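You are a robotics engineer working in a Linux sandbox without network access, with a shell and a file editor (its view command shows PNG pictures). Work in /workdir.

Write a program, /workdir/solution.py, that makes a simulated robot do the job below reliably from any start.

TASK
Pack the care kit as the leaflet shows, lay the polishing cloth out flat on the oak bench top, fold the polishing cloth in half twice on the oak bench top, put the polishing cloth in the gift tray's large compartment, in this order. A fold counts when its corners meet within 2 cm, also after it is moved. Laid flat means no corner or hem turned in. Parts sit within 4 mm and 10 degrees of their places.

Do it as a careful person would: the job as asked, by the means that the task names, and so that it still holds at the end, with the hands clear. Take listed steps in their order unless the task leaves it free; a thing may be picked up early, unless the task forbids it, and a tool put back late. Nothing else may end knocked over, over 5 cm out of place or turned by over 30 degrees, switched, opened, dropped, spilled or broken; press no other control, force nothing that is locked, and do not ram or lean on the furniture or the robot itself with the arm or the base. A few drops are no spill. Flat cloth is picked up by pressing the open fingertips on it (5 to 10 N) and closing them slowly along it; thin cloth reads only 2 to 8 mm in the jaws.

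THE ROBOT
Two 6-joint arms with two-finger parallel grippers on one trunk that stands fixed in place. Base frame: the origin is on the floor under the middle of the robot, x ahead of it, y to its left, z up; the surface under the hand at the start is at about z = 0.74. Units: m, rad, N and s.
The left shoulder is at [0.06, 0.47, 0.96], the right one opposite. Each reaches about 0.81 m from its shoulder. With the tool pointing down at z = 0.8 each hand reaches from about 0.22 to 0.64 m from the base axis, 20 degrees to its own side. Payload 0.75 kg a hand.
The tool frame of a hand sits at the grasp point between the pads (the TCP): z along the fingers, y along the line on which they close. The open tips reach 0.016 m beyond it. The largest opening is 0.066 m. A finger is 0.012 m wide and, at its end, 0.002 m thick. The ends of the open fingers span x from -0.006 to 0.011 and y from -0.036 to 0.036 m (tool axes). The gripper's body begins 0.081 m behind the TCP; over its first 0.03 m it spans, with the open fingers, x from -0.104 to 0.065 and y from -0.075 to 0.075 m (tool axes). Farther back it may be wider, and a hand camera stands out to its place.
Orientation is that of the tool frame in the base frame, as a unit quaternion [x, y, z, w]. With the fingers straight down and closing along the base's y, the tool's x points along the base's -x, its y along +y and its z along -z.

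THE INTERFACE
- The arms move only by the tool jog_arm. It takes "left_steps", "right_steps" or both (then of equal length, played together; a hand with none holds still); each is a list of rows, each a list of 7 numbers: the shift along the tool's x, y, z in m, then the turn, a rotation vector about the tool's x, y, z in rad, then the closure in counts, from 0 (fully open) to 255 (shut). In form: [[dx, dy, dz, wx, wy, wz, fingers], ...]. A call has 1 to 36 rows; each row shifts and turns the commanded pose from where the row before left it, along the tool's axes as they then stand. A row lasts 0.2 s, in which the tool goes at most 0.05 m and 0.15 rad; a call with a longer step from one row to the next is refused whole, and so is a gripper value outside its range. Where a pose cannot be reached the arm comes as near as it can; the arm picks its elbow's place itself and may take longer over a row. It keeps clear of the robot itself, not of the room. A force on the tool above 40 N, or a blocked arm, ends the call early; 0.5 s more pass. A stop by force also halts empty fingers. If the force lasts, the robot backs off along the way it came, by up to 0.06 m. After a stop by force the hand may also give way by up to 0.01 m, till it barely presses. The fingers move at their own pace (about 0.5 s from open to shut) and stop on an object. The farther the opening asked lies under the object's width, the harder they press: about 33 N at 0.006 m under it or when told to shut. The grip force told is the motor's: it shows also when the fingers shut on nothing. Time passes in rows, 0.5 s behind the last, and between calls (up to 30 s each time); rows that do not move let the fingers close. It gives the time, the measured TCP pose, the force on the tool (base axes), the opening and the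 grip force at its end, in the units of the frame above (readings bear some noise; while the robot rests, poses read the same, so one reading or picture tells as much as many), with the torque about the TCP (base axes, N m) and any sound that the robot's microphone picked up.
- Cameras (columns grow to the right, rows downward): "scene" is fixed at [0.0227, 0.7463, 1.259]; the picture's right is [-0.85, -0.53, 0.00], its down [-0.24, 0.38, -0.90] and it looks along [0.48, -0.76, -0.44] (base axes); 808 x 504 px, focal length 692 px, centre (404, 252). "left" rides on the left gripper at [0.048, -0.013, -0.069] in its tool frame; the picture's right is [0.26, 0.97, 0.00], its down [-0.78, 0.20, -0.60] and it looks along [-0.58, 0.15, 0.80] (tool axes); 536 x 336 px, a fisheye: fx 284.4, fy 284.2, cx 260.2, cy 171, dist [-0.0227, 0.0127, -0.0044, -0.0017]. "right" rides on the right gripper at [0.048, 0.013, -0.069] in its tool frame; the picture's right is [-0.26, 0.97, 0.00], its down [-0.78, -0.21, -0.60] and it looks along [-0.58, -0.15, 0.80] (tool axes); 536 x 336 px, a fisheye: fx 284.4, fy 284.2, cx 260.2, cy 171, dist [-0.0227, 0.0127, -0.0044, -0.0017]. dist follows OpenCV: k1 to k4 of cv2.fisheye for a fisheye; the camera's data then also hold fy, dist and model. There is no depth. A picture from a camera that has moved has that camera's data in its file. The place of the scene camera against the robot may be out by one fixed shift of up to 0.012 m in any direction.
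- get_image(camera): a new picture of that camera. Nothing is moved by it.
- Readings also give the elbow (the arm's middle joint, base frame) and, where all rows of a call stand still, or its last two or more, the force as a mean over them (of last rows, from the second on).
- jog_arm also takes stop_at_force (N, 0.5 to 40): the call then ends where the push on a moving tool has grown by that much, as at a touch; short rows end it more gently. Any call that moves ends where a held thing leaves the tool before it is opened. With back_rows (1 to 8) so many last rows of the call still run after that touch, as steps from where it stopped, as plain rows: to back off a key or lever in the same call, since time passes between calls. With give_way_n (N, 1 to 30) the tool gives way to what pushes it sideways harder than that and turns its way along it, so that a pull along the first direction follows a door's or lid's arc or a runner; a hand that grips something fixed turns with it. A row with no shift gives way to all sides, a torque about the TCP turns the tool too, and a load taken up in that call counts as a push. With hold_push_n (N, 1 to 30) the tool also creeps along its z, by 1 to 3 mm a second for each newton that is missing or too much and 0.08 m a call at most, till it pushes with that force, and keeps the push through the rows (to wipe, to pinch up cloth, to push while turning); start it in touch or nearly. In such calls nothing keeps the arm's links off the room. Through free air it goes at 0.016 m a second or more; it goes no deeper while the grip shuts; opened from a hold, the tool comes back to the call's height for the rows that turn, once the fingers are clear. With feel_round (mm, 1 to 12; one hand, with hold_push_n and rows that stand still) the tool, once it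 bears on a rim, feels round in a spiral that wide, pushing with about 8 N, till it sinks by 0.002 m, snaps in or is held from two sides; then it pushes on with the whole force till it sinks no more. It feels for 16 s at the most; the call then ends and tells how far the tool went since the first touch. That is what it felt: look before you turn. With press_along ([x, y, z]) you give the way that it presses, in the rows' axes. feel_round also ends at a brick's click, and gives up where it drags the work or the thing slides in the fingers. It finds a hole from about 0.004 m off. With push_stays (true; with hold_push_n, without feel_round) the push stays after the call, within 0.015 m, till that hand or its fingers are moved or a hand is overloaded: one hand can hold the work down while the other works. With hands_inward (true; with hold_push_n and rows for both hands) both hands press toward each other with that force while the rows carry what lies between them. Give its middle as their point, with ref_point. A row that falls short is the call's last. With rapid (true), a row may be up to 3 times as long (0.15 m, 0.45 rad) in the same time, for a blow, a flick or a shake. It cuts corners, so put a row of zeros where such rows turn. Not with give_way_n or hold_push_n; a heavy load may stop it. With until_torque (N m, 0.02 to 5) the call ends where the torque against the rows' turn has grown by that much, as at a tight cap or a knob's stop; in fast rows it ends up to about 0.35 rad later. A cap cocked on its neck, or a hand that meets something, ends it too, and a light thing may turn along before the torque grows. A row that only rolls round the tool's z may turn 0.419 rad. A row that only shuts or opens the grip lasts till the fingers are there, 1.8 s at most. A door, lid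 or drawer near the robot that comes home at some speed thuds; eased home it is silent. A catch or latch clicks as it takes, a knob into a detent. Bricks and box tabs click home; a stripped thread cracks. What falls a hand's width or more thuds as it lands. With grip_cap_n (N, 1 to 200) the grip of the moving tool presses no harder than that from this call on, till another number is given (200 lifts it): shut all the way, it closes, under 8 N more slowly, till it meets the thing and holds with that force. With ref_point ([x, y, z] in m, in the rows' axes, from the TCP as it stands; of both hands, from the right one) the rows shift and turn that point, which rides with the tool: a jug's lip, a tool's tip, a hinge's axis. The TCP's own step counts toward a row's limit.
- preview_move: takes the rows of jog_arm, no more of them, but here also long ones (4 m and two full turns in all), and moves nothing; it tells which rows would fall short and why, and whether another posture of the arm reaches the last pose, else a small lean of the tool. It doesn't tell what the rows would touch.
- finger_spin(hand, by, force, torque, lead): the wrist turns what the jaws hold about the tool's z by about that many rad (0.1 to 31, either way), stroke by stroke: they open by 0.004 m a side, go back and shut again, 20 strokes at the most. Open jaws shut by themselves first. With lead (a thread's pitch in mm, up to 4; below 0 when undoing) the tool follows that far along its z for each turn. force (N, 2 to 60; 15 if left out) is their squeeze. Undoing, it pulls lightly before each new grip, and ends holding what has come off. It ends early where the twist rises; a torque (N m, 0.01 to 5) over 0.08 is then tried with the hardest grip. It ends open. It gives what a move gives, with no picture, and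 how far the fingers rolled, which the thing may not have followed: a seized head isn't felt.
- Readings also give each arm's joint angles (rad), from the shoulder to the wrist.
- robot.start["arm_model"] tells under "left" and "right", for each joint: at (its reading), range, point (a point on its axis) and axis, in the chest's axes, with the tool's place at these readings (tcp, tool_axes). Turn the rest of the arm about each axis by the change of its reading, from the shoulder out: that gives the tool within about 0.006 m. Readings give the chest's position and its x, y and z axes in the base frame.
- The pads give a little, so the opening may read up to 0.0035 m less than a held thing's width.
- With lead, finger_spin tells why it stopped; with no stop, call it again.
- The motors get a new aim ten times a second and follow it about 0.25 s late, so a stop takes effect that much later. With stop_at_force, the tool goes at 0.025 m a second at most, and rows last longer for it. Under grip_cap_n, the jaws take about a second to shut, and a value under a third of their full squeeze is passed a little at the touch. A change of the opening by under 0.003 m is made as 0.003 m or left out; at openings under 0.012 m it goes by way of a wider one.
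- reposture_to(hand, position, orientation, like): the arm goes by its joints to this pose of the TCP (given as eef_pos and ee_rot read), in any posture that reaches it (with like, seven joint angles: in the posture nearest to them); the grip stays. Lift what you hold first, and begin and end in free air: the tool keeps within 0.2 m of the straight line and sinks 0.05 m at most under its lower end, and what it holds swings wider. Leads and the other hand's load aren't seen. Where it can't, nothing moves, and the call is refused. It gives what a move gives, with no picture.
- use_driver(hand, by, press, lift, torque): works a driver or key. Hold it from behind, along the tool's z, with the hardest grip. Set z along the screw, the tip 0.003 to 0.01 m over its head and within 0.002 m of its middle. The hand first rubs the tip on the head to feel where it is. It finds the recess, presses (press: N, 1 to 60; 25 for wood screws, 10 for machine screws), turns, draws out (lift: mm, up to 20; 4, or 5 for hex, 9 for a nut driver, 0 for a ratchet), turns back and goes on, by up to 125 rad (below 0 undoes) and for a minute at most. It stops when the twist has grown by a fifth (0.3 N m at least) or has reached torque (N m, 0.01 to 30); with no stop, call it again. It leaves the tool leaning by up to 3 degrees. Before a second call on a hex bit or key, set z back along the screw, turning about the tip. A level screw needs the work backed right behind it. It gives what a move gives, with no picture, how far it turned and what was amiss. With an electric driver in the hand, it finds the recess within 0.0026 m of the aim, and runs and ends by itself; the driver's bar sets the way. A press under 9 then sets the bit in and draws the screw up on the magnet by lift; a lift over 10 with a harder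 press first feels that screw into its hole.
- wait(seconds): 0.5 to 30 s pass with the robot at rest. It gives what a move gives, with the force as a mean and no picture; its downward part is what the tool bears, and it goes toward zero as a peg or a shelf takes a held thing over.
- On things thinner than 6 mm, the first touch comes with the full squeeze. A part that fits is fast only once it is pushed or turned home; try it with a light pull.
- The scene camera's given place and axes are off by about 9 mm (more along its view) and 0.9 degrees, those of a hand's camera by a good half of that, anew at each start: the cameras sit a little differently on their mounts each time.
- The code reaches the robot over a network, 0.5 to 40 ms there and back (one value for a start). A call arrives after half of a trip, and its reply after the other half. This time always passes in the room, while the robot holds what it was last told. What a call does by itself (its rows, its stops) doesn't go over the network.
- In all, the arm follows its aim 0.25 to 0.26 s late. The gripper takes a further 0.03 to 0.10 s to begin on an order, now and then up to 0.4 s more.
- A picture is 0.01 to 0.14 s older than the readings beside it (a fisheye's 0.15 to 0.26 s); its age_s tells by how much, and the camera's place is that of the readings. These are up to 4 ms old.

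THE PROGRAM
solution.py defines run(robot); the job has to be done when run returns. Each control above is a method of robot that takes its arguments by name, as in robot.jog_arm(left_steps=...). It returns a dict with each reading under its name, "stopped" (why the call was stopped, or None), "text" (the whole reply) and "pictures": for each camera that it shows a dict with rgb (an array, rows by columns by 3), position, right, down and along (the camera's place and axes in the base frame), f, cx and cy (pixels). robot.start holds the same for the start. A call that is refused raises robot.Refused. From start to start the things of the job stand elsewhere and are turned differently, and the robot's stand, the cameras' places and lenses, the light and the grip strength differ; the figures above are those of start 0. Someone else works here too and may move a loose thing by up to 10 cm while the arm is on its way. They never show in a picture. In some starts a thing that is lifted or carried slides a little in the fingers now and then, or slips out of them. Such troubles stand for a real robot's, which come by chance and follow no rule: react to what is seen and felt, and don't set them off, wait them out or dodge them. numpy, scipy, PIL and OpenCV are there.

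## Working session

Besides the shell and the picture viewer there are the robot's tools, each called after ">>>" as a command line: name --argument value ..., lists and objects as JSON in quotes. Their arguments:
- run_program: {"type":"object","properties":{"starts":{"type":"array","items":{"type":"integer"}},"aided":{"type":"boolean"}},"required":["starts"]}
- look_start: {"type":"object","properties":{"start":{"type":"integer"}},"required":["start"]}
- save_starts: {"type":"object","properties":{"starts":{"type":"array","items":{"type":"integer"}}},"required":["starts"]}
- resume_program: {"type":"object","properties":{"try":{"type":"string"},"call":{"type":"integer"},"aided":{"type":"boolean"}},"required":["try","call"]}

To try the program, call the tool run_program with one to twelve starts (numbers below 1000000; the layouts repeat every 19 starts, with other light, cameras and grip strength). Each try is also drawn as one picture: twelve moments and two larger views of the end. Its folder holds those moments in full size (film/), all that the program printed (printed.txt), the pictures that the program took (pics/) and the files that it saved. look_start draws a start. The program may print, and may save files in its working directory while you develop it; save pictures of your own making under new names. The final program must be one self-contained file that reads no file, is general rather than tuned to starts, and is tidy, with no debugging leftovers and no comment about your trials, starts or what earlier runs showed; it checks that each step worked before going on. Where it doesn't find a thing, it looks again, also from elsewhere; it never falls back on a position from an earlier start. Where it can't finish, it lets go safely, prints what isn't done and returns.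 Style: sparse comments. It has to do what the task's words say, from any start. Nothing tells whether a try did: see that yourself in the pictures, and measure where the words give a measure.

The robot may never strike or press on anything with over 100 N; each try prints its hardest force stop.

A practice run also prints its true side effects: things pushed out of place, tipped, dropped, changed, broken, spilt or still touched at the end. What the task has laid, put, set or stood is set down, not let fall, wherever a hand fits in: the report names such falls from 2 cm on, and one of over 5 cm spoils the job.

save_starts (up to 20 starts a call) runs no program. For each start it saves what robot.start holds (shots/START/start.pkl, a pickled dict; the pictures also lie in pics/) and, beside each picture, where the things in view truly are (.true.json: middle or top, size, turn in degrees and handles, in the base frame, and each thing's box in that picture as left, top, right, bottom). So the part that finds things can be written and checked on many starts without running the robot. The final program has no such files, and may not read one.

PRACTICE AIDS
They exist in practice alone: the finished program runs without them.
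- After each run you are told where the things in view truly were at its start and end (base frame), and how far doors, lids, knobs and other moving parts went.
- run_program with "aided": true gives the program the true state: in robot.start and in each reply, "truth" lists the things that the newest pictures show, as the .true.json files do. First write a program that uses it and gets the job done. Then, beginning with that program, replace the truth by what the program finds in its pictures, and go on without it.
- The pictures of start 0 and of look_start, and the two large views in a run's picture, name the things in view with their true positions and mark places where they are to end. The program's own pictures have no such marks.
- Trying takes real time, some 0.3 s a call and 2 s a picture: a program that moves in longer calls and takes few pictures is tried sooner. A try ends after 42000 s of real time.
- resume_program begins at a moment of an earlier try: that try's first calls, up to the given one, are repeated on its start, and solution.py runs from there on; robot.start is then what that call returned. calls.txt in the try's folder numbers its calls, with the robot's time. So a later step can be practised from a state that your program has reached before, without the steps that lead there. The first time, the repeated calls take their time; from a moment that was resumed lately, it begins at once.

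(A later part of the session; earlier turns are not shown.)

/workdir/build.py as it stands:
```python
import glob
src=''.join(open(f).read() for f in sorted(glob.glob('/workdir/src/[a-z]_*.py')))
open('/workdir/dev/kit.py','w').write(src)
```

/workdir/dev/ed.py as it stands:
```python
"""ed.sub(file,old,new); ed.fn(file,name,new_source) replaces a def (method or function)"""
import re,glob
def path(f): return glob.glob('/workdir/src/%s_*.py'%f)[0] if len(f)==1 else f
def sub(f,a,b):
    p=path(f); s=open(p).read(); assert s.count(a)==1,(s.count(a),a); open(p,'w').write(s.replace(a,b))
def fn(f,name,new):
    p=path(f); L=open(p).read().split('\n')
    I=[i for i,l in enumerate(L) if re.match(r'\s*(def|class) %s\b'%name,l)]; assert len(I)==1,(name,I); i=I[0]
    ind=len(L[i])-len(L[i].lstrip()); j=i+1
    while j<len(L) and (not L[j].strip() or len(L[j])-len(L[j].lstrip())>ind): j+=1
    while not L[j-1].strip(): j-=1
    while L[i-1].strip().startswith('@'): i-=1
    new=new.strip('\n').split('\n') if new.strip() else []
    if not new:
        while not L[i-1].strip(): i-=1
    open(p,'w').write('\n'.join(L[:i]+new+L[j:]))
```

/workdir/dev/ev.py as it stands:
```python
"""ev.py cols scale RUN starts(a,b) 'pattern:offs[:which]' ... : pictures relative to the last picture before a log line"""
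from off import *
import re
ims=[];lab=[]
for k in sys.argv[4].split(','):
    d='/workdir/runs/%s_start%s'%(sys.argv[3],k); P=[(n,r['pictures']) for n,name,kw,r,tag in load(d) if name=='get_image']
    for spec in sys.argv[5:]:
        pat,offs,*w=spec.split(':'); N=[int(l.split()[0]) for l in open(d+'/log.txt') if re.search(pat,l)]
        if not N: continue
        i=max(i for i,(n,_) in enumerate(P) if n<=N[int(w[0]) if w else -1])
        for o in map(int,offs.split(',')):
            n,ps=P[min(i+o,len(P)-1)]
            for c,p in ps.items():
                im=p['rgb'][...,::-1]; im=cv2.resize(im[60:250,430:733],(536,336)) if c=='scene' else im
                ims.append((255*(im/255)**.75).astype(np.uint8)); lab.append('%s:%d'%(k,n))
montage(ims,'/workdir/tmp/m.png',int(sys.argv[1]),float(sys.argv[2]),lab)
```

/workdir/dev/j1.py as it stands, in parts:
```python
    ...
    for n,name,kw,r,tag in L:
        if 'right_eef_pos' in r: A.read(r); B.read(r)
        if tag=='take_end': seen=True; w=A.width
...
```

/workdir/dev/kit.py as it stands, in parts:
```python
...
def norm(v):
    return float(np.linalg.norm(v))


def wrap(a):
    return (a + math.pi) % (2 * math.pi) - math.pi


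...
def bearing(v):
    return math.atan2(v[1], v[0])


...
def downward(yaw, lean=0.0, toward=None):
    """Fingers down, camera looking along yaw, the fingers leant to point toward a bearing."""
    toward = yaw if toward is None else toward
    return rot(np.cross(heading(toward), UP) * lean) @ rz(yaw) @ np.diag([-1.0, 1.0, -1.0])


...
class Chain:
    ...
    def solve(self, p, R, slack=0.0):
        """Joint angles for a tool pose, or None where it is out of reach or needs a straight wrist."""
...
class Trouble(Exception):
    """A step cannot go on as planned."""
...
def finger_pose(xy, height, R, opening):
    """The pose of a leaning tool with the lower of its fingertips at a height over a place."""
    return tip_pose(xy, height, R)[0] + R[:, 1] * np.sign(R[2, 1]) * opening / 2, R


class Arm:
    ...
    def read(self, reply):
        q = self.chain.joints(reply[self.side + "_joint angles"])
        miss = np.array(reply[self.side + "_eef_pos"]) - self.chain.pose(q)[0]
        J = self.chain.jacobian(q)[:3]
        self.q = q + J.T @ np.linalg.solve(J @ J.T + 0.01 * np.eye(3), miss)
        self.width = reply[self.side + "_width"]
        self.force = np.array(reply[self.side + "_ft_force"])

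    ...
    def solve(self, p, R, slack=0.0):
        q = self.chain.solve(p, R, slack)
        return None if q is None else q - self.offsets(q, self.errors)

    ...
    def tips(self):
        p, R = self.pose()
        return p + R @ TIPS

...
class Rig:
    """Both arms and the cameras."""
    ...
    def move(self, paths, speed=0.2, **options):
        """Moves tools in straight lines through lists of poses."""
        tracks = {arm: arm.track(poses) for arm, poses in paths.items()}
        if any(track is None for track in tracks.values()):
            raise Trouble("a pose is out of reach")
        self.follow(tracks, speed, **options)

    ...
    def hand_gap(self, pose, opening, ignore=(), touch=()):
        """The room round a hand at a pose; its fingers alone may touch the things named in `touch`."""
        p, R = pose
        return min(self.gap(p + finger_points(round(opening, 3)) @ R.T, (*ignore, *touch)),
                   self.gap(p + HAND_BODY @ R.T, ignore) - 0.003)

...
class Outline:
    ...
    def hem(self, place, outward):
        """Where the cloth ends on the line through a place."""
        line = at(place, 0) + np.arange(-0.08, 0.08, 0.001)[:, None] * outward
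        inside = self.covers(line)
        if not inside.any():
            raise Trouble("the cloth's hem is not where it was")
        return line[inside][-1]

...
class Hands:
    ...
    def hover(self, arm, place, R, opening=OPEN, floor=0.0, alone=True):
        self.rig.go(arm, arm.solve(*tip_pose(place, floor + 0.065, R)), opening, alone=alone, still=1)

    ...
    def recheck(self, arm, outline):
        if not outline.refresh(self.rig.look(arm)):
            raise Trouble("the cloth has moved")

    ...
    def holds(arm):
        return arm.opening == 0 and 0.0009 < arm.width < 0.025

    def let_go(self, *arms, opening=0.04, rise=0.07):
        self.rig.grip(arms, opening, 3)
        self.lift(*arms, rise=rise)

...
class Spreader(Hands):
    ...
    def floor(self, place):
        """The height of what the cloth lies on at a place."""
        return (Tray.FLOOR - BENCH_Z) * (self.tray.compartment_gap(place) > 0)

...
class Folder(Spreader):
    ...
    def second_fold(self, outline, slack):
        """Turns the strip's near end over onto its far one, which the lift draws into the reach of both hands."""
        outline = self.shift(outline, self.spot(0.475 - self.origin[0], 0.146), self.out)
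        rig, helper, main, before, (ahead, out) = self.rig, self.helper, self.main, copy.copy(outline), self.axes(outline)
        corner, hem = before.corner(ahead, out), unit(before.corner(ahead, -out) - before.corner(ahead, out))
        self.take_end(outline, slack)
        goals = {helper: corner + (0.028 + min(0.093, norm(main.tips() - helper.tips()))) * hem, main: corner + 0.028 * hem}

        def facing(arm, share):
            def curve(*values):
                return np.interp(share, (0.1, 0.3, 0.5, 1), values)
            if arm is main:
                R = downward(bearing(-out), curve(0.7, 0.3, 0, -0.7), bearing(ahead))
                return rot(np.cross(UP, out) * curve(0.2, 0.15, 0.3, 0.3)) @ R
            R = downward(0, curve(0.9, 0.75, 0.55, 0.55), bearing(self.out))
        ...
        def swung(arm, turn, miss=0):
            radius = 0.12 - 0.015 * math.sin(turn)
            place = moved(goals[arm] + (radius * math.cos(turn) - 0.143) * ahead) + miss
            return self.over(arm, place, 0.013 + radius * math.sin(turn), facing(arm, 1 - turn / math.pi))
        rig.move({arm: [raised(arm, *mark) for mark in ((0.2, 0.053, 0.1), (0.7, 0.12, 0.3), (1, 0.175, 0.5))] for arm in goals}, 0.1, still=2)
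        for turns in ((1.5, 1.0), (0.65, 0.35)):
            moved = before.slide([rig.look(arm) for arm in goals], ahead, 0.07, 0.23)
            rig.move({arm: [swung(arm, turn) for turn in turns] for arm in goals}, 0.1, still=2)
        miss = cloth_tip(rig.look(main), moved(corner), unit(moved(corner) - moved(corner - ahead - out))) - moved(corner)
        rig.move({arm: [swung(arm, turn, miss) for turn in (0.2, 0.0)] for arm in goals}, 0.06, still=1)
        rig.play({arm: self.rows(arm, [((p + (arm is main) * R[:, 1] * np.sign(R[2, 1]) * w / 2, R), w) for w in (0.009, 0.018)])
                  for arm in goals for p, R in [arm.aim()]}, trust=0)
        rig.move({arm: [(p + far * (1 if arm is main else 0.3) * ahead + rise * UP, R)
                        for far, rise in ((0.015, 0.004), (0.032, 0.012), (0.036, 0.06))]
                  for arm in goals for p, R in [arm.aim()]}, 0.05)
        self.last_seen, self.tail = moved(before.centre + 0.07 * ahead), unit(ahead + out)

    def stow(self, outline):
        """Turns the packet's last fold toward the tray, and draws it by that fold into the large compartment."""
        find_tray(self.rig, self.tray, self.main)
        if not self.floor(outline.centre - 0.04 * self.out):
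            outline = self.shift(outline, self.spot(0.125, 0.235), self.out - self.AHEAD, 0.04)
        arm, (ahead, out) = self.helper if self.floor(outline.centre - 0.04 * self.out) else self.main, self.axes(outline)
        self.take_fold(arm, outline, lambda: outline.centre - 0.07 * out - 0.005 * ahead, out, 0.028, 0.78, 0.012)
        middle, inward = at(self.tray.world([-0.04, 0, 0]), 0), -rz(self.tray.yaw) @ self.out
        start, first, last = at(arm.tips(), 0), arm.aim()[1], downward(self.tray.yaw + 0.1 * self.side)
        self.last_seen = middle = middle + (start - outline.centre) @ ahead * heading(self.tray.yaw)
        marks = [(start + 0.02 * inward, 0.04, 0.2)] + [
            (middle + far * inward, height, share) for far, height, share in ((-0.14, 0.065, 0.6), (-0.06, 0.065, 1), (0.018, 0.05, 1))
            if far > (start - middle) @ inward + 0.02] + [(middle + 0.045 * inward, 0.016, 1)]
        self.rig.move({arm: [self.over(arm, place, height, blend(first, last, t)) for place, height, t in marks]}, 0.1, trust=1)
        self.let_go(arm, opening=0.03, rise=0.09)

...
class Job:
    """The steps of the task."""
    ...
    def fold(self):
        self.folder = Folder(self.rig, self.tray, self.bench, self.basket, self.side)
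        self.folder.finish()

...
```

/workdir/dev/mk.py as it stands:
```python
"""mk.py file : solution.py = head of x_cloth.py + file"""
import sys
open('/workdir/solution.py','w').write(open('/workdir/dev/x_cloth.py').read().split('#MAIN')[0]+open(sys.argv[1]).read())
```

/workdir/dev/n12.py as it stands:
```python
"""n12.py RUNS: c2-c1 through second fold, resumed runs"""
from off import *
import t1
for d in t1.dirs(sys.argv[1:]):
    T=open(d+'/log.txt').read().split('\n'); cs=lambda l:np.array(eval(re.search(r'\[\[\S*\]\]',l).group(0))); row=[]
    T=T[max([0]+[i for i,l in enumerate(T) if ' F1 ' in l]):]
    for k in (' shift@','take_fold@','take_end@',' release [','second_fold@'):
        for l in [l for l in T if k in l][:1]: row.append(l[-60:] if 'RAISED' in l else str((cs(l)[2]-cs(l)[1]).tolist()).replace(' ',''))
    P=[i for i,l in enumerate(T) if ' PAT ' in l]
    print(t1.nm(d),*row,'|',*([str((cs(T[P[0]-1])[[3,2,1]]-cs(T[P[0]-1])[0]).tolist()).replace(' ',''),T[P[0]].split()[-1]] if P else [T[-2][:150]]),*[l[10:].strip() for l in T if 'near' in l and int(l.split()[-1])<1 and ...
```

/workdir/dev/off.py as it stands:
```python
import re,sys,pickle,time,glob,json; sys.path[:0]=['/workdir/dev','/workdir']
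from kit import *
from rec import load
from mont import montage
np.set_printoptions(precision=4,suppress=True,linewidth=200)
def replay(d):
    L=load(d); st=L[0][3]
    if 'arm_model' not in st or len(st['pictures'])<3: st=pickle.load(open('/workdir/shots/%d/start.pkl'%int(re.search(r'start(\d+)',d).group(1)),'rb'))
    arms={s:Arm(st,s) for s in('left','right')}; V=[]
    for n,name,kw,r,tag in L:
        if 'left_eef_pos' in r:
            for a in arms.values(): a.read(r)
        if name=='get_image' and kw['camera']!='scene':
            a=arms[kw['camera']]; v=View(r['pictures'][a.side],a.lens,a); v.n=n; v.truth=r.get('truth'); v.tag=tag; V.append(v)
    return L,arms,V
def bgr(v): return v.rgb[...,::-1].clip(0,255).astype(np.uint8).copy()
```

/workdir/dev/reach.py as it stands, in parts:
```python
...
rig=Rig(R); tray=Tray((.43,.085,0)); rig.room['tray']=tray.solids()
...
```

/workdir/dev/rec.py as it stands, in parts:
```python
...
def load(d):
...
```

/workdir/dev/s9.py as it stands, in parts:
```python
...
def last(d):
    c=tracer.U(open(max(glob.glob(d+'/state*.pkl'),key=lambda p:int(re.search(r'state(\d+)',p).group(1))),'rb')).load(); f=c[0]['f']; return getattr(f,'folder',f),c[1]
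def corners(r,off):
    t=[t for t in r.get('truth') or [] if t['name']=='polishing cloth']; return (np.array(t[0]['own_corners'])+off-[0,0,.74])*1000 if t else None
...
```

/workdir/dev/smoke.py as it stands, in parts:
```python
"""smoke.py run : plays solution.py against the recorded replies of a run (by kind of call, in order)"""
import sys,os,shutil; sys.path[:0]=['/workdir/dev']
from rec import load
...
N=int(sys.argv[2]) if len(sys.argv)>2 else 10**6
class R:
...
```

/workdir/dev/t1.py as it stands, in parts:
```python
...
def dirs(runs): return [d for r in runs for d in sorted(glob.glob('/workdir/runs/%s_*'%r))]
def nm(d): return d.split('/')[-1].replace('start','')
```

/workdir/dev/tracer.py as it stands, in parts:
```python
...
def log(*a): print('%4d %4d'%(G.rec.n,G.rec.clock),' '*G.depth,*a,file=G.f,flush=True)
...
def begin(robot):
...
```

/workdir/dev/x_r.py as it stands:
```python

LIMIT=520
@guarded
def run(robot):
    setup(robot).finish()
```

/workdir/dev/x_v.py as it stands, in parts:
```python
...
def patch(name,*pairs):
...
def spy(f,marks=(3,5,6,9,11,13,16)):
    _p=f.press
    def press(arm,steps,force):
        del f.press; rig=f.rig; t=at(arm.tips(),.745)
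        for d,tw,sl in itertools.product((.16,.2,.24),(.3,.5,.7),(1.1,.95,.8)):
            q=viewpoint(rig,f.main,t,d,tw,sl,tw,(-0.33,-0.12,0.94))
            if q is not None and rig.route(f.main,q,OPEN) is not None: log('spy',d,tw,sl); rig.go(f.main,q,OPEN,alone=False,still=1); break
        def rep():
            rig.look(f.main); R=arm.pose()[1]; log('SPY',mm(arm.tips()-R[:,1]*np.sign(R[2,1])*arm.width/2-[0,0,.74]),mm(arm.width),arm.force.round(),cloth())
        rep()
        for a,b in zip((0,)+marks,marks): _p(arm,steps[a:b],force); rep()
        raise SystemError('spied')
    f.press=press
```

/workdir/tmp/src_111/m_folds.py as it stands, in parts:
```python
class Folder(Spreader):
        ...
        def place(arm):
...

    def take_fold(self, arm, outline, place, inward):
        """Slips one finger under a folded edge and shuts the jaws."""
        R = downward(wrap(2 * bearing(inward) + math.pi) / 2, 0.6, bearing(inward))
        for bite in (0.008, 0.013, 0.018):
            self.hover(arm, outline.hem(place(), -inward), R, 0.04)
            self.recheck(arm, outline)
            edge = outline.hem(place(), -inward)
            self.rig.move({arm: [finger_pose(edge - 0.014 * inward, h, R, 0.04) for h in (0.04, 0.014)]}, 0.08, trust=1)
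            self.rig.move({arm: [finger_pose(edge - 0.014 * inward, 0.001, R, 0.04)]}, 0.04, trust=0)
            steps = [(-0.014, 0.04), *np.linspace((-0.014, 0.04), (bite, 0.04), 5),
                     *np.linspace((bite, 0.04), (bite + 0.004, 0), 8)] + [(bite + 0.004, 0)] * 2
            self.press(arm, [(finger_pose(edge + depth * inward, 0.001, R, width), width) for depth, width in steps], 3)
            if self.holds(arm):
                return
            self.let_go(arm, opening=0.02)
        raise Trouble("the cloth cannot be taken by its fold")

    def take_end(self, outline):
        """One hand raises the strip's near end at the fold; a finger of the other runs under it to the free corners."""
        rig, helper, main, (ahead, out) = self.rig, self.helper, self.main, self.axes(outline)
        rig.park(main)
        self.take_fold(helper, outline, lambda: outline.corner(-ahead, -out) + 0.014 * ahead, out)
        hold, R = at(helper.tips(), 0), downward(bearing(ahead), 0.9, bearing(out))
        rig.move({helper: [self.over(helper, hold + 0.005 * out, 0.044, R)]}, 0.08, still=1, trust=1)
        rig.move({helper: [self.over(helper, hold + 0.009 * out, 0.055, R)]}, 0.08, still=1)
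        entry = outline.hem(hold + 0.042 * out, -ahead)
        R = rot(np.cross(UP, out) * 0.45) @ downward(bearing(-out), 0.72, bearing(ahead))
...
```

View /workdir/tmp/m.png

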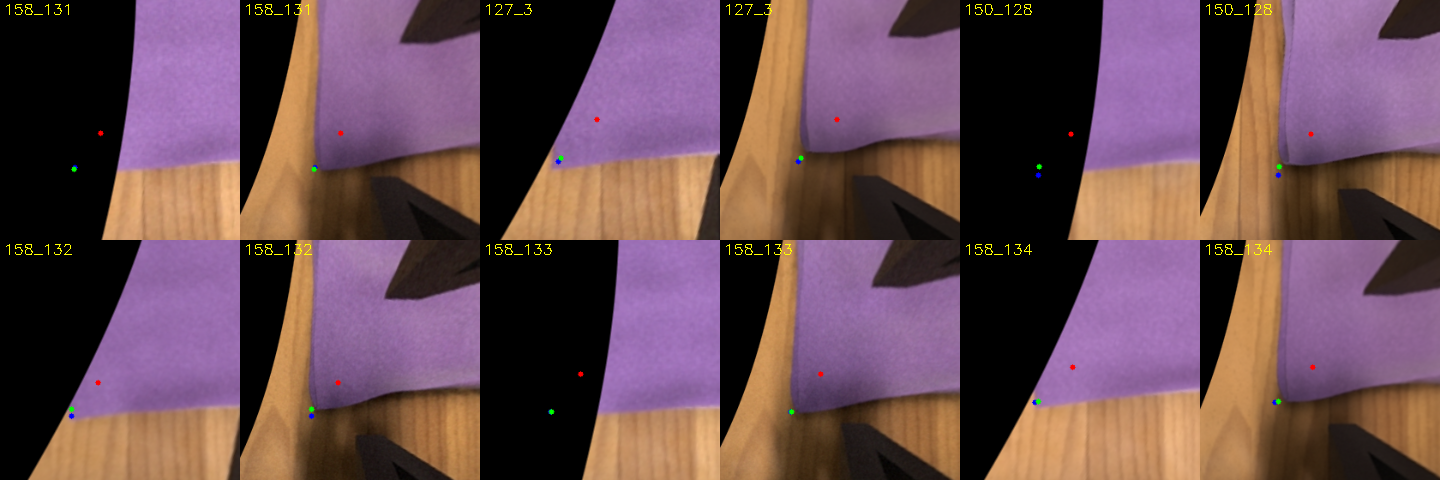

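```bash
cd /workdir/dev; sed -i 's/^    f.press=press/    f.press=press; import tracer; tracer.save=lambda:0/' x_v.py; python3 mk.py x_v.py; echo 0 > ../tmp/n
```

```text
(no output)
```

>>> resume_program --try "158_start131" --call 380 --aided true

```text
start 131: the program ran to its end; ended at 702 s after 27 calls; force stops 0; side effects: care basket was pushed out of place; care cloth is still touched; picture: runs/167_start131/film.png
truly, at the start (base frame, m): silver dip jar middle [0.481, 0.285, 0.772], turned -170.0 degrees; gem wash bottle middle [0.542, 0.253, 0.786], turned 158.0 degrees; rouge stick middle [0.394, 0.254, 0.78], turned 77.0 degrees; polish stick middle [0.351, 0.206, 0.77], turned -150.0 degrees; buffing block middle [0.337, 0.291, 0.771], turned -96.0 degrees; polishing cloth middle [0.512, -0.339, 0.759], its own corners [[0.617, -0.265, 0.781], [0.437, -0.245, 0.745], [0.404, -0.401, 0.745], [0.586, -0.412, 0.747]], 40% lying open; oak bench top top [0.645, 0.085, 0.74], turned -90.0 degrees; gift tray's large compartment top [0.396, 0.085, 0.745], turned -90.0 degrees; care goods board middle [0.44, 0.265, 0.744], turned -90.0 degrees; gift tray middle [0.43, 0.085, 0.753], turned -90.0 degrees
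truly, at the end (base frame, m): silver dip jar middle [0.519, 0.129, 0.769], turned 155.0 degrees; gem wash bottle middle [0.519, 0.077, 0.783], turned 131.0 degrees; rouge stick middle [0.519, 0.176, 0.777], turned 42.0 degrees; polish stick middle [0.521, -0.005, 0.777], turned -90.0 degrees; buffing block middle [0.52, 0.034, 0.768], turned 90.0 degrees; polishing cloth middle [0.464, -0.159, 0.743], its own corners [[0.605, -0.229, 0.741], [0.325, -0.22, 0.741], [0.327, -0.216, 0.743], [0.605, -0.222, 0.743]], 50% lying open; gift tray's large compartment top [0.396, 0.085, 0.745], turned -90.0 degrees; gift tray middle [0.43, 0.085, 0.753], turned -90.0 degrees; care goods board middle [0.44, 0.265, 0.744], turned -90.0 degrees
```

```bash
cd /workdir/dev; grep -iE "spy|EXC" ../runs/167_start131/log.txt | cut -c1-150;  python3 ev.py 4 .7 167 131 'SPY:-7,-6,-5,-4,-3,-2,-1,0'
```

```text
 391  690     spy 0.2 0.3 0.8
 393  693     SPY [347, -79, 5] 40 [-10.  16.  10.] [[606,-228,1],[326,-226,1],[332,-229,3],[610,-221,3]] 0.52
 395  694     SPY [348, -83, 5] 40 [-11.  18.   8.] [[606,-228,1],[326,-226,1],[332,-229,3],[610,-221,3]] 0.52
 397  695     SPY [350, -93, 5] 40 [-11.  20.   9.] [[606,-228,1],[326,-227,1],[333,-229,3],[610,-221,3]] 0.52
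 399  696     SPY [350, -99, 5] 40 [-11.  22.  10.] [[606,-228,1],[327,-228,1],[333,-230,3],[610,-221,3]] 0.52
 401  697     SPY [345, -104, 5] 28 [ 11. -17.  -3.] [[606,-228,1],[327,-228,1],[333,-230,3],[610,-221,3]] 0.51
 403  699     SPY [344, -106, 5] 17 [  9. -15.  -0.] [[606,-228,1],[325,-227,1],[333,-232,2],[610,-221,3]] 0.51
 405  700     SPY [351, -105, 8] 3 [  9. -13.   3.] [[605,-229,1],[325,-220,1],[328,-216,3],[606,-222,3]] 0.50
 407  701     SPY [351, -104, 7] 2 [ 6. -6. 15.] [[605,-229,1],[325,-220,1],[327,-216,3],[605,-222,3]] 0.50
 407  701  EXC SystemError('spied') [('run', 71), ('second_fold', 2404), ('take_end', 2385), ('take_fold', 2356), ('press', 83)]
```

View /workdir/tmp/m.png

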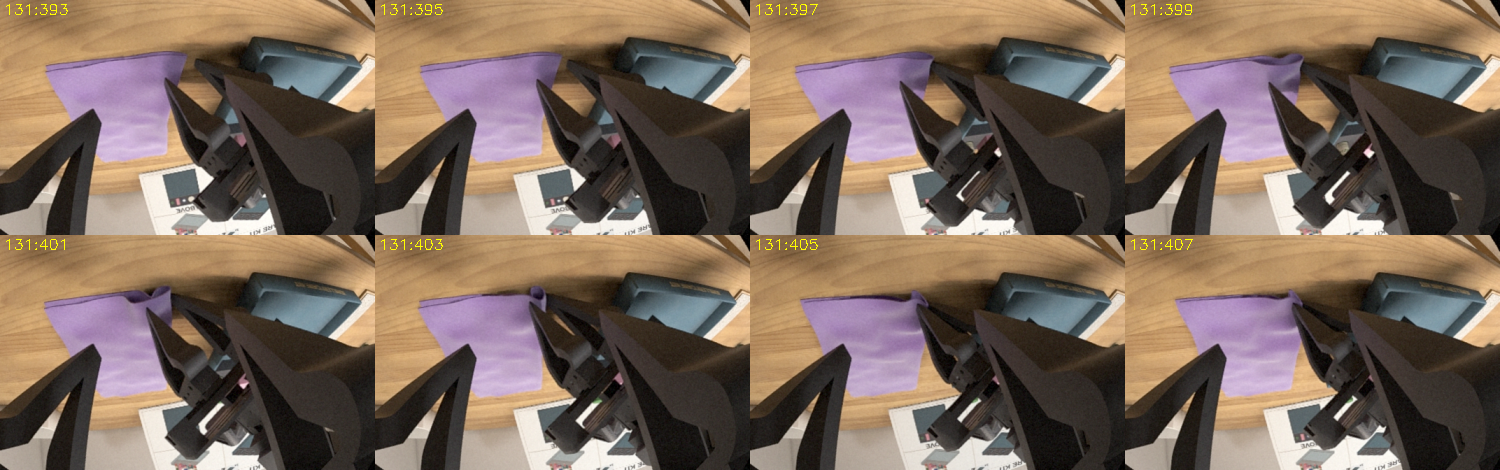

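```bash
cd /workdir/dev; python3 - <<'EOF'
from ed import *
fn('m','take_fold','''
    def take_fold(self, arm, outline, place, inward):
        """Slips one finger, held as flat as there is room for, under a folded edge and shuts the jaws while they go on inward."""
        def pose(depth, height, opening=0.028):
            return finger_pose(edge + depth * inward, self.floor(edge) + height, R, opening)
        edge = outline.hem(place(), -inward)
        for lean in (0.78, 0.74, 0.66, 0.55):
            R = downward(wrap(2 * bearing(inward) + math.pi) / 2, lean, bearing(inward))
            if arm.solve(*pose(-0.02, 0), 0.002) is not None and self.rig.hand_gap(pose(-0.014, 0.002), 0.028, ("bench",)) > 0:
                break
        for bite in (0.008, 0.013, 0.018):
            self.hover(arm, outline.hem(place(), -inward), R, 0.04)
            self.recheck(arm, outline)
            edge = outline.hem(place(), -inward)
            if self.rig.hand_gap(pose(-0.014, 0.006), 0.028, ("bench",)) < 0:
                raise Trouble("the hand has no room at the cloth")
            self.rig.move({arm: [pose(-0.014, 0.04), pose(-0.014, 0.014)]}, 0.08, opening=0.028, trust=1)
            self.rig.move({arm: [pose(-0.014, 0.001)]}, 0.04, trust=0)
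            steps = [(-0.014, 0.028), *np.linspace((-0.014, 0.028), (bite, 0.028), 5),
                     *np.linspace((bite, 0.028), (bite + 0.012, 0), 8)] + [(bite + 0.012, 0)] * 2
            self.press(arm, [(pose(depth, 0.001, width), width) for depth, width in steps], 3)
            if self.holds(arm):
                return
            self.let_go(arm, opening=0.02)
        raise Trouble("the cloth cannot be taken by its fold")
''')
sub('m',", out, 0.028, 0.78, 0.012)",", out)")
sub('m',"0.475 - self.origin[0], 0.146)","0.475 - self.origin[0], 0.153)")
EOF
python3 ../build.py; python3 ev.py 4 .7 127 14 'take_corners@:0:0' 'release \[:-1,0:1' ' F2 :-2:0'; cp ../tmp/m.png ../tmp/m1.png;  python3 ev.py 4 .7 150 119,129,121 'take_corners@:0:0' 'release \[:-1,0:1' ' PAT :0:0'; python3 -c "
import cv2,numpy as np
cv2.imwrite('../tmp/m.png',np.vstack([cv2.imread('../tmp/m1.png'),cv2.imread('../tmp/m.png')]))"; grep -h -E "take_end@| release \[" ../runs/127_start14/log.txt ../runs/150_start1{19,29,21}/log.txt | cut -c1-130
```

```text
 149  311    release [287, -74, 13] [518, -67, 9] [[544,-190,1],[264,-193,1],[272,-196,3],[541,-188,8]] 0.50
 184  379    take_end@171   w2.3/2.7 [[607,-230,1],[333,-235,9],[341,-239,13],[604,-227,8]] 0.49
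 194  393    release [404, -95, 17] [384, -184, 14] [[399,-221,1],[395,-211,24],[402,-194,10],[397,-215,3]] 0.25
 414  711    release [293, -75, 13] [529, -75, 13] [[554,-189,1],[275,-192,1],[280,-192,7],[552,-186,10]] 0.48
 447  775    take_end@434   w2.2/2.6 [[606,-230,1],[334,-237,10],[341,-239,13],[604,-226,9]] 0.48
 457  789    release [416, -102, 17] [405, -193, 13] [[426,-222,1],[418,-219,26],[426,-200,12],[424,-217,5]] 0.25
 391  665    release [295, -77, 14] [528, -73, 8] [[549,-192,2],[271,-198,1],[277,-201,6],[550,-189,5]] 0.49
 426  733    take_end@413   w2.2/2.5 [[600,-234,2],[327,-234,10],[336,-239,15],[602,-229,6]] 0.48
 436  747    release [431, -108, 19] [412, -195, 13] [[428,-228,1],[422,-223,25],[430,-208,10],[429,-222,4]] 0.25
 477  811    release [292, -75, 13] [532, -74, 13] [[549,-190,2],[271,-194,1],[274,-197,3],[550,-191,5]] 0.49
 510  876    take_end@497   w2.2/2.5 [[607,-229,2],[335,-237,8],[336,-237,10],[607,-229,5]] 0.48
 520  890    release [430, -104, 17] [408, -191, 15] [[419,-230,1],[418,-221,26],[423,-220,16],[418,-225,3]] 0.25
```

View /workdir/tmp/m.png

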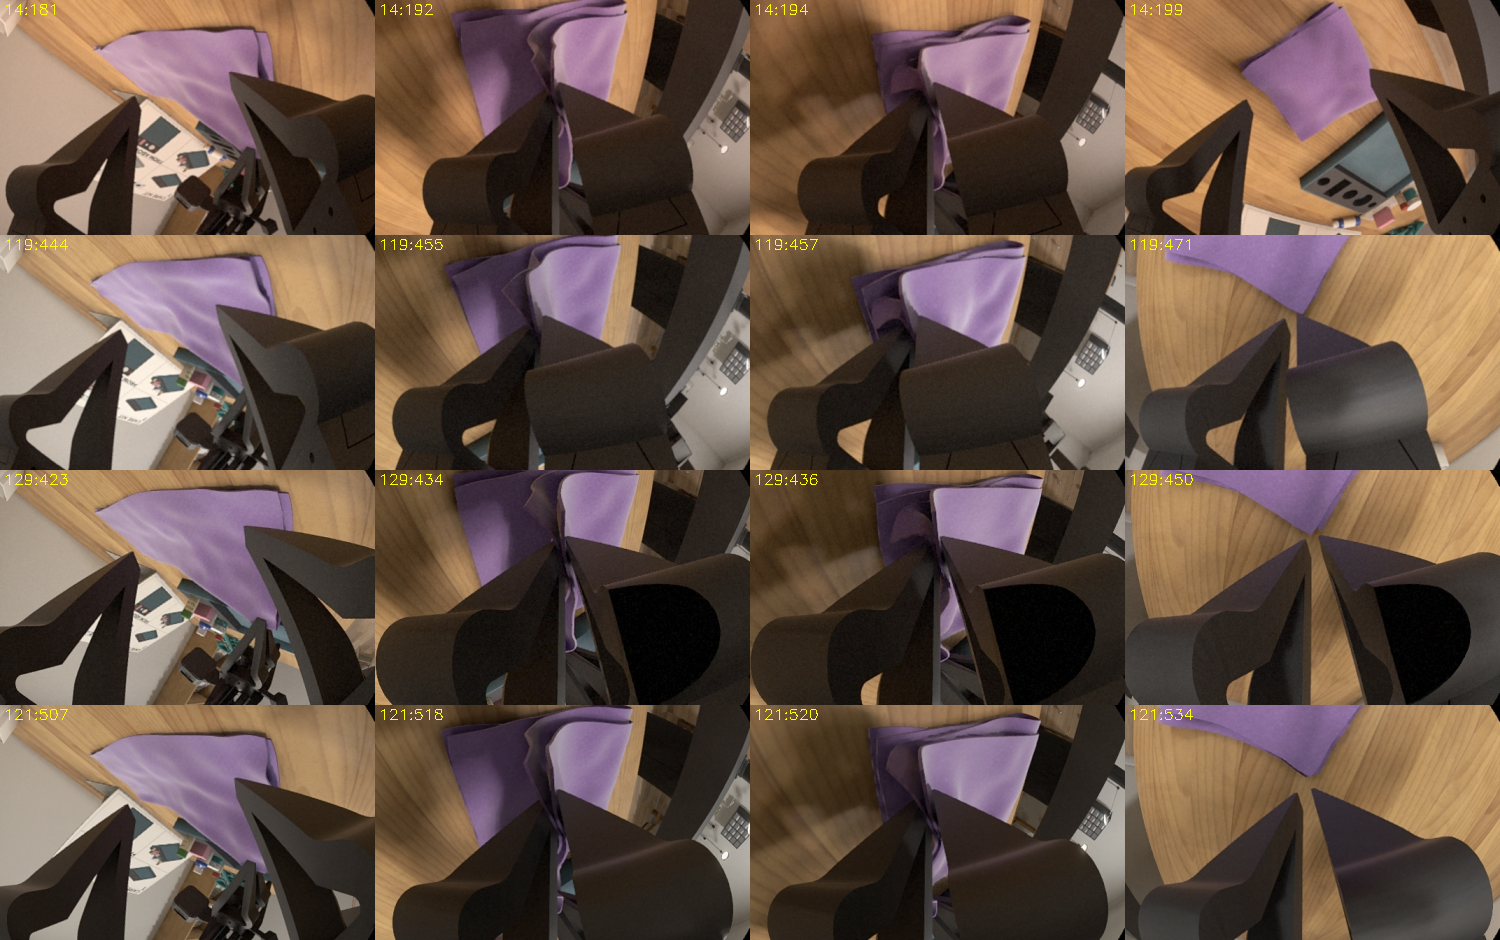

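```bash
cd /workdir/dev; python3 mk.py x_v.py; echo 0 > ../tmp/n; cat > ../tmp/v <<'EOF'
[('127',),
 ('127',"patch('second_fold','[swung(arm, turn, miss) for turn in (0.2, 0.0)]','[swung(arm, turn, miss + aside * out) for turn, aside in ((0.2, 0.01), (0.13, 0.01), (0.0, 0.0))]')"),
 ('150',),
 ('150',"patch('second_fold','[swung(arm, turn, miss) for turn in (0.2, 0.0)]','[swung(arm, turn, miss + aside * out) for turn, aside in ((0.2, 0.01), (0.13, 0.01), (0.0, 0.0))]')"),
]
EOF
```

```text
(no output)
```

>>> resume_program --try "127_start14" --call 151 --aided true

```text
start 14: the program ran to its end; ended at 419 s after 57 calls; force stops 0; side effects: care basket was pushed out of place; picture: runs/168_start14/film.png
truly, at the start (base frame, m): silver dip jar middle [0.396, 0.267, 0.772], turned -87.0 degrees; gem wash bottle middle [0.567, 0.206, 0.755], turned 38.0 degrees; rouge stick middle [0.412, 0.22, 0.772], turned -92.0 degrees; polish stick middle [0.295, 0.251, 0.78], turned 23.0 degrees; buffing block middle [0.489, 0.278, 0.771], turned -87.0 degrees; polishing cloth middle [0.67, -0.454, 0.759], its own corners [[0.745, -0.351, 0.781], [0.568, -0.389, 0.745], [0.587, -0.548, 0.745], [0.763, -0.5, 0.747]], 39% lying open; oak bench top top [0.595, 0.085, 0.74], turned -90.0 degrees; gift tray's large compartment top [0.346, 0.085, 0.745], turned -90.0 degrees; care goods board middle [0.393, 0.267, 0.744], turned -87.0 degrees; gift tray middle [0.38, 0.085, 0.753], turned -90.0 degrees; care kit leaflet middle [0.716, 0.157, 0.873], turned -87.0 degrees
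truly, at the end (base frame, m): silver dip jar middle [0.396, 0.267, 0.772], turned -87.0 degrees; gem wash bottle middle [0.567, 0.206, 0.755], turned 38.0 degrees; rouge stick middle [0.412, 0.22, 0.772], turned -92.0 degrees; polish stick middle [0.295, 0.251, 0.78], turned 23.0 degrees; buffing block middle [0.489, 0.278, 0.771], turned -87.0 degrees; polishing cloth middle [0.354, -0.138, 0.746], its own corners [[0.404, -0.22, 0.741], [0.403, -0.218, 0.755], [0.402, -0.214, 0.749], [0.403, -0.214, 0.744]], 26% lying open; oak bench top top [0.595, 0.085, 0.74], turned -90.0 degrees; gift tray's large compartment top [0.346, 0.081, 0.745], turned -90.0 degrees; gift tray middle [0.38, 0.082, 0.753], turned -90.0 degrees; care goods board middle [0.393, 0.267, 0.744], turned -87.0 degrees; small basket middle [0.713, -0.483, 0.77], turned -91.0 degrees
```

>>> resume_program --try "127_start14" --call 151 --aided true

```text
start 14: the program ran to its end; ended at 420 s after 57 calls; force stops 0; side effects: care basket was pushed out of place; picture: runs/169_start14/film.png
truly, at the start (base frame, m): silver dip jar middle [0.396, 0.267, 0.772], turned -87.0 degrees; gem wash bottle middle [0.567, 0.206, 0.755], turned 38.0 degrees; rouge stick middle [0.412, 0.22, 0.772], turned -92.0 degrees; polish stick middle [0.295, 0.251, 0.78], turned 23.0 degrees; buffing block middle [0.489, 0.278, 0.771], turned -87.0 degrees; polishing cloth middle [0.67, -0.454, 0.759], its own corners [[0.745, -0.351, 0.781], [0.568, -0.389, 0.745], [0.587, -0.548, 0.745], [0.763, -0.5, 0.747]], 39% lying open; oak bench top top [0.595, 0.085, 0.74], turned -90.0 degrees; gift tray's large compartment top [0.346, 0.085, 0.745], turned -90.0 degrees; care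 goods board middle [0.393, 0.267, 0.744], turned -87.0 degrees; gift tray middle [0.38, 0.085, 0.753], turned -90.0 degrees; care kit leaflet middle [0.716, 0.157, 0.873], turned -87.0 degrees
truly, at the end (base frame, m): silver dip jar middle [0.396, 0.267, 0.772], turned -87.0 degrees; gem wash bottle middle [0.567, 0.206, 0.755], turned 38.0 degrees; rouge stick middle [0.412, 0.22, 0.772], turned -92.0 degrees; polish stick middle [0.295, 0.251, 0.78], turned 23.0 degrees; buffing block middle [0.489, 0.278, 0.771], turned -87.0 degrees; polishing cloth middle [0.361, -0.152, 0.745], its own corners [[0.409, -0.232, 0.741], [0.409, -0.232, 0.753], [0.411, -0.23, 0.749], [0.405, -0.226, 0.743]], 26% lying open; oak bench top top [0.595, 0.085, 0.74], turned -90.0 degrees; gift tray's large compartment top [0.346, 0.084, 0.745], turned -90.0 degrees; gift tray middle [0.38, 0.084, 0.753], turned -90.0 degrees; care goods board middle [0.393, 0.267, 0.744], turned -87.0 degrees; small basket middle [0.713, -0.483, 0.77], turned -91.0 degrees
```

>>> resume_program --try "150_start119" --call 416 --aided true

```text
start 119: the program ran to its end; ended at 815 s after 55 calls; force stops 0; side effects: care basket was pushed out of place; picture: runs/170_start119/film.png
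truly, at the start (base frame, m): silver dip jar middle [0.326, 0.266, 0.772], turned 96.0 degrees; gem wash bottle middle [0.583, 0.298, 0.786], turned 19.0 degrees; rouge stick middle [0.394, 0.249, 0.78], turned 176.0 degrees; polish stick middle [0.406, 0.348, 0.75], turned 2.0 degrees; buffing block middle [0.524, 0.285, 0.771], turned 37.0 degrees; polishing cloth middle [0.583, -0.443, 0.759], its own corners [[0.709, -0.42, 0.781], [0.555, -0.325, 0.745], [0.458, -0.453, 0.745], [0.619, -0.54, 0.747]], 41% lying open; oak bench top top [0.645, 0.085, 0.74], turned -90.0 degrees; gift tray's large compartment top [0.396, 0.085, 0.745], turned -90.0 degrees; gift tray middle [0.43, 0.085, 0.753], turned -90.0 degrees; care goods board middle [0.453, 0.269, 0.744], turned -88.0 degrees
truly, at the end (base frame, m): silver dip jar middle [0.519, 0.129, 0.769], turned 91.0 degrees; gem wash bottle middle [0.519, 0.077, 0.783], turned 11.0 degrees; rouge stick middle [0.517, 0.175, 0.777], turned 166.0 degrees; polish stick middle [0.52, -0.006, 0.777], turned -90.0 degrees; buffing block middle [0.52, 0.034, 0.768], turned -90.0 degrees; polishing cloth middle [0.374, -0.156, 0.745], its own corners [[0.423, -0.236, 0.741], [0.42, -0.238, 0.752], [0.421, -0.235, 0.745], [0.422, -0.231, 0.743]], 26% lying open; oak bench top top [0.645, 0.085, 0.74], turned -90.0 degrees; gift tray's large compartment top [0.395, 0.086, 0.745], turned -90.0 degrees; gift tray middle [0.43, 0.086, 0.753], turned -90.0 degrees; care goods board middle [0.453, 0.269, 0.744], turned -88.0 degrees; small basket middle [0.722, -0.475, 0.77], turned -90.0 degrees
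```

>>> resume_program --try "150_start119" --call 416 --aided true

```text
start 119: the program ran to its end; ended at 816 s after 55 calls; force stops 0; side effects: care basket was pushed out of place; picture: runs/171_start119/film.png
truly, at the start (base frame, m): silver dip jar middle [0.326, 0.266, 0.772], turned 96.0 degrees; gem wash bottle middle [0.583, 0.298, 0.786], turned 19.0 degrees; rouge stick middle [0.394, 0.249, 0.78], turned 176.0 degrees; polish stick middle [0.406, 0.348, 0.75], turned 2.0 degrees; buffing block middle [0.524, 0.285, 0.771], turned 37.0 degrees; polishing cloth middle [0.583, -0.443, 0.759], its own corners [[0.709, -0.42, 0.781], [0.555, -0.325, 0.745], [0.458, -0.453, 0.745], [0.619, -0.54, 0.747]], 41% lying open; oak bench top top [0.645, 0.085, 0.74], turned -90.0 degrees; gift tray's large compartment top [0.396, 0.085, 0.745], turned -90.0 degrees; gift tray middle [0.43, 0.085, 0.753], turned -90.0 degrees; care goods board middle [0.453, 0.269, 0.744], turned -88.0 degrees
truly, at the end (base frame, m): silver dip jar middle [0.519, 0.128, 0.769], turned 91.0 degrees; gem wash bottle middle [0.519, 0.077, 0.783], turned 11.0 degrees; rouge stick middle [0.517, 0.175, 0.777], turned 166.0 degrees; polish stick middle [0.52, -0.006, 0.777], turned -90.0 degrees; buffing block middle [0.52, 0.034, 0.768], turned -90.0 degrees; polishing cloth middle [0.368, -0.15, 0.745], its own corners [[0.421, -0.227, 0.741], [0.416, -0.232, 0.752], [0.417, -0.229, 0.744], [0.419, -0.221, 0.743]], 27% lying open; oak bench top top [0.645, 0.085, 0.74], turned -90.0 degrees; gift tray's large compartment top [0.395, 0.085, 0.745], turned -90.0 degrees; gift tray middle [0.43, 0.085, 0.753], turned -90.0 degrees; care goods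 board middle [0.453, 0.269, 0.744], turned -88.0 degrees; small basket middle [0.722, -0.475, 0.77], turned -90.0 degrees
```

```bash
cd /workdir/dev; python3 n12.py 168 169 170 171
```

```text
168_14 [8,-3,2] [8,-3,3] [7,-1,1] [0,2,-8] [1,4,-8] | [[-1,6,3],[-2,6,8],[-1,2,14]] 14
169_14 [8,-4,2] [7,-3,1] [6,-2,4] [1,2,-6] [3,3,-6] | [[-4,6,2],[2,2,8],[0,0,12]] 12
170_119 [4,-1,6] [5,-1,6] [7,-2,3] [1,0,-11] [2,3,-8] | [[-1,5,2],[-2,1,4],[-3,-2,11]] 12
171_119 [4,-2,6] [5,-2,6] [5,-2,2] [2,-1,-13] [2,2,-8] | [[-2,6,2],[-4,-2,3],[-5,-5,11]] 15
```

```bash
cd /workdir/dev; cat s9.py | head -12; cat > n13.py <<'EOF'
from off import *
import t1
from s9 import last,corners
rows=[]
for d in t1.dirs(sys.argv[1:]):
    T=open(d+'/log.txt').read().split('\n')
    if sum(' F1 ' in l for l in T)>1: continue
    N=[int(l.split()[0]) for l,m in zip(T,T[1:]) if ' release [' in l and 'second_fold@' in m]
    if not N: continue
    f,off=last(d); L=load(d); A=f.rig.right; P=[x for x in L if x[1]=='get_image' and x[0]<=N[0]][-2:]; o=[]
    for x in P:
        A.read([y for y in L if y[0]<x[0] and 'right_eef_pos' in y[3]][-1][3]); t=(A.tips()-[0,0,.74])*1000; c=corners(x[3],off); o+=[t,c[2]-t,c[1]-t]
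    rows.append((round((o[4]-o[5])[1]),t1.nm(d),*[str(v.round().astype(int).tolist()).replace(' ','') for v in (o[3]-o[0],o[1],o[4],o[2])]))
print('c2-c1 y | hand move | c2 rel tips before, after | c1 before')
for r in sorted(rows): print(*r)
EOF
python3 n13.py 127 150 158 161 165 168 169 170 171
```

```text
from off import *
import tracer
from tracer import mm
def last(d):
    c=tracer.U(open(max(glob.glob(d+'/state*.pkl'),key=lambda p:int(re.search(r'state(\d+)',p).group(1))),'rb')).load(); f=c[0]['f']; return getattr(f,'folder',f),c[1]
def corners(r,off):
    t=[t for t in r.get('truth') or [] if t['name']=='polishing cloth']; return (np.array(t[0]['own_corners'])+off-[0,0,.74])*1000 if t else None
if __name__=='__main__':
  print('per hand: miss at touch (own frame), drift in gather | asym at 2cm, 9cm (x, z), hanging, final')
  for d in sorted(sum((glob.glob('/workdir/runs/%s_*'%r) for r in sys.argv[1:]),[])):
    lines=open(d+'/log.txt').read().split('\n'); g=lambda p:[l for l in lines if p in l and 'RAISED' not in l]
    if not g('first_fold@'): continue
c2-c1 y | hand move | c2 rel tips before, after | c1 before
-13 127_2 [16,-1,-37] [14,-31,3] [17,-30,0] [6,-17,3]
-3 127_1 [10,-2,-39] [11,-31,5] [9,-30,6] [10,-27,13]
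-3 150_126 [16,-6,-37] [9,-33,5] [11,-33,4] [4,-30,12]
-2 158_132 [10,-1,-37] [11,-33,4] [12,-33,2] [10,-31,12]
-2 158_135 [12,-4,-37] [14,-27,2] [14,-27,3] [9,-26,14]
-1 127_7 [14,0,-38] [12,-31,5] [17,-30,-1] [11,-29,14]
-1 127_8 [12,-4,-38] [13,-29,8] [14,-28,7] [10,-29,15]
-1 150_123 [7,-3,-37] [17,-31,3] [17,-32,3] [12,-31,15]
-1 150_125 [15,-5,-37] [18,-30,5] [20,-29,2] [13,-29,13]
-1 158_130 [15,-1,-37] [14,-30,7] [15,-29,3] [11,-29,15]
-1 171_119 [14,-1,-39] [11,-28,4] [14,-27,0] [8,-26,15]
0 127_18 [13,-4,-38] [13,-27,4] [13,-27,3] [5,-27,13]
0 127_9 [11,-10,-39] [13,-29,3] [10,-29,5] [10,-30,10]
0 150_120 [14,-7,-38] [10,-25,5] [14,-24,1] [7,-24,11]
0 150_127 [10,-4,-37] [13,-30,2] [18,-27,-2] [12,-28,14]
0 150_128 [13,-6,-39] [9,-30,8] [14,-29,4] [6,-28,16]
0 158_133 [12,-4,-37] [9,-35,0] [12,-35,-1] [3,-35,13]
0 170_119 [13,-1,-39] [11,-29,5] [15,-27,1] [9,-28,15]
1 127_10 [11,1,-38] [21,-30,3] [20,-30,2] [17,-32,15]
1 150_121 [15,0,-37] [10,-32,7] [15,-29,1] [5,-30,14]
1 158_134 [13,-2,-37] [13,-33,5] [19,-29,-1] [10,-31,14]
1 158_136 [11,1,-37] [12,-27,8] [19,-24,2] [11,-25,16]
1 158_137 [11,-2,-36] [15,-34,3] [19,-33,-1] [13,-35,14]
1 158_138 [12,-1,-40] [14,-26,5] [18,-24,1] [9,-26,14]
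1 158_139 [11,6,-36] [14,-28,2] [15,-29,-2] [10,-29,10]
1 158_140 [16,-3,-39] [14,-31,7] [17,-31,4] [9,-32,12]
2 127_17 [13,-3,-38] [15,-31,1] [18,-29,-3] [12,-31,13]
2 158_141 [15,-5,-39] [12,-28,5] [13,-27,3] [4,-30,16]
2 168_14 [13,-8,-39] [10,-28,2] [9,-28,2] [3,-30,13]
2 169_14 [15,-7,-37] [9,-26,5] [9,-26,4] [2,-27,14]
3 127_3 [17,5,-37] [15,-36,9] [18,-35,7] [12,-40,10]
5 165_131 [12,-3,-38] [3,-30,3] [11,-25,-4] [5,-29,12]
7 127_4 [11,-8,-38] [9,-30,2] [18,-22,-5] [7,-29,15]
7 150_118 [11,-7,-37] [15,-33,2] [22,-24,-5] [13,-32,13]
11 161_131 [12,-5,-38] [3,-26,3] [13,-15,-3] [-1,-25,14]
15 150_129 [12,-1,-38] [13,-27,2] [18,-13,-3] [6,-28,14]
17 127_14 [12,-6,-38] [8,-28,4] [18,-11,-4] [5,-28,14]
19 150_119 [11,1,-39] [15,-26,4] [21,-7,-1] [9,-26,16]
19 158_131 [17,-5,-38] [6,-15,13] [8,-14,10] [3,-34,8]
```

```bash
cd /workdir/dev; python3 - <<'EOF'
from ed import *
sub('m',"0.013 + radius * math.sin(turn)","max(0.017, 0.013 + radius * math.sin(turn))")
sub('m',"rig.move({arm: [swung(arm, turn, miss) for turn in (0.2, 0.0)] for arm in goals}, 0.06, still=1)",
"rig.move({arm: [swung(arm, 0.2, miss + 0.007 * out), swung(arm, 0.0, miss)] for arm in goals}, 0.06, still=1)")
sub('m',"corner + (0.028 + min(0.093, norm(main.tips() - helper.tips()))) * hem, main: corner + 0.028 * hem}","corner + (0.029 + min(0.093, norm(main.tips() - helper.tips()))) * hem, main: corner + 0.029 * hem}")
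sub('m',"math.cos(turn) - 0.143)","math.cos(turn) - 0.1415)")
EOF
python3 ../build.py; (sed '/^#JOB/,$d' x_job.py; cat <<'EOF'
LIMIT=560
@guarded
def run(robot):
    Job(Rig(begin(robot))).fold(); log('END')
EOF
) > x_f.py; python3 mk.py x_r.py; python3 smoke.py 116_start4 | tail -1 | cut -c1-100; python3 mk.py x_f.py
```

```text
 204  456  EXC SystemError('end of record') [('run', 66), ('finish', 2470), ('see', 8), ('see', 1951
```

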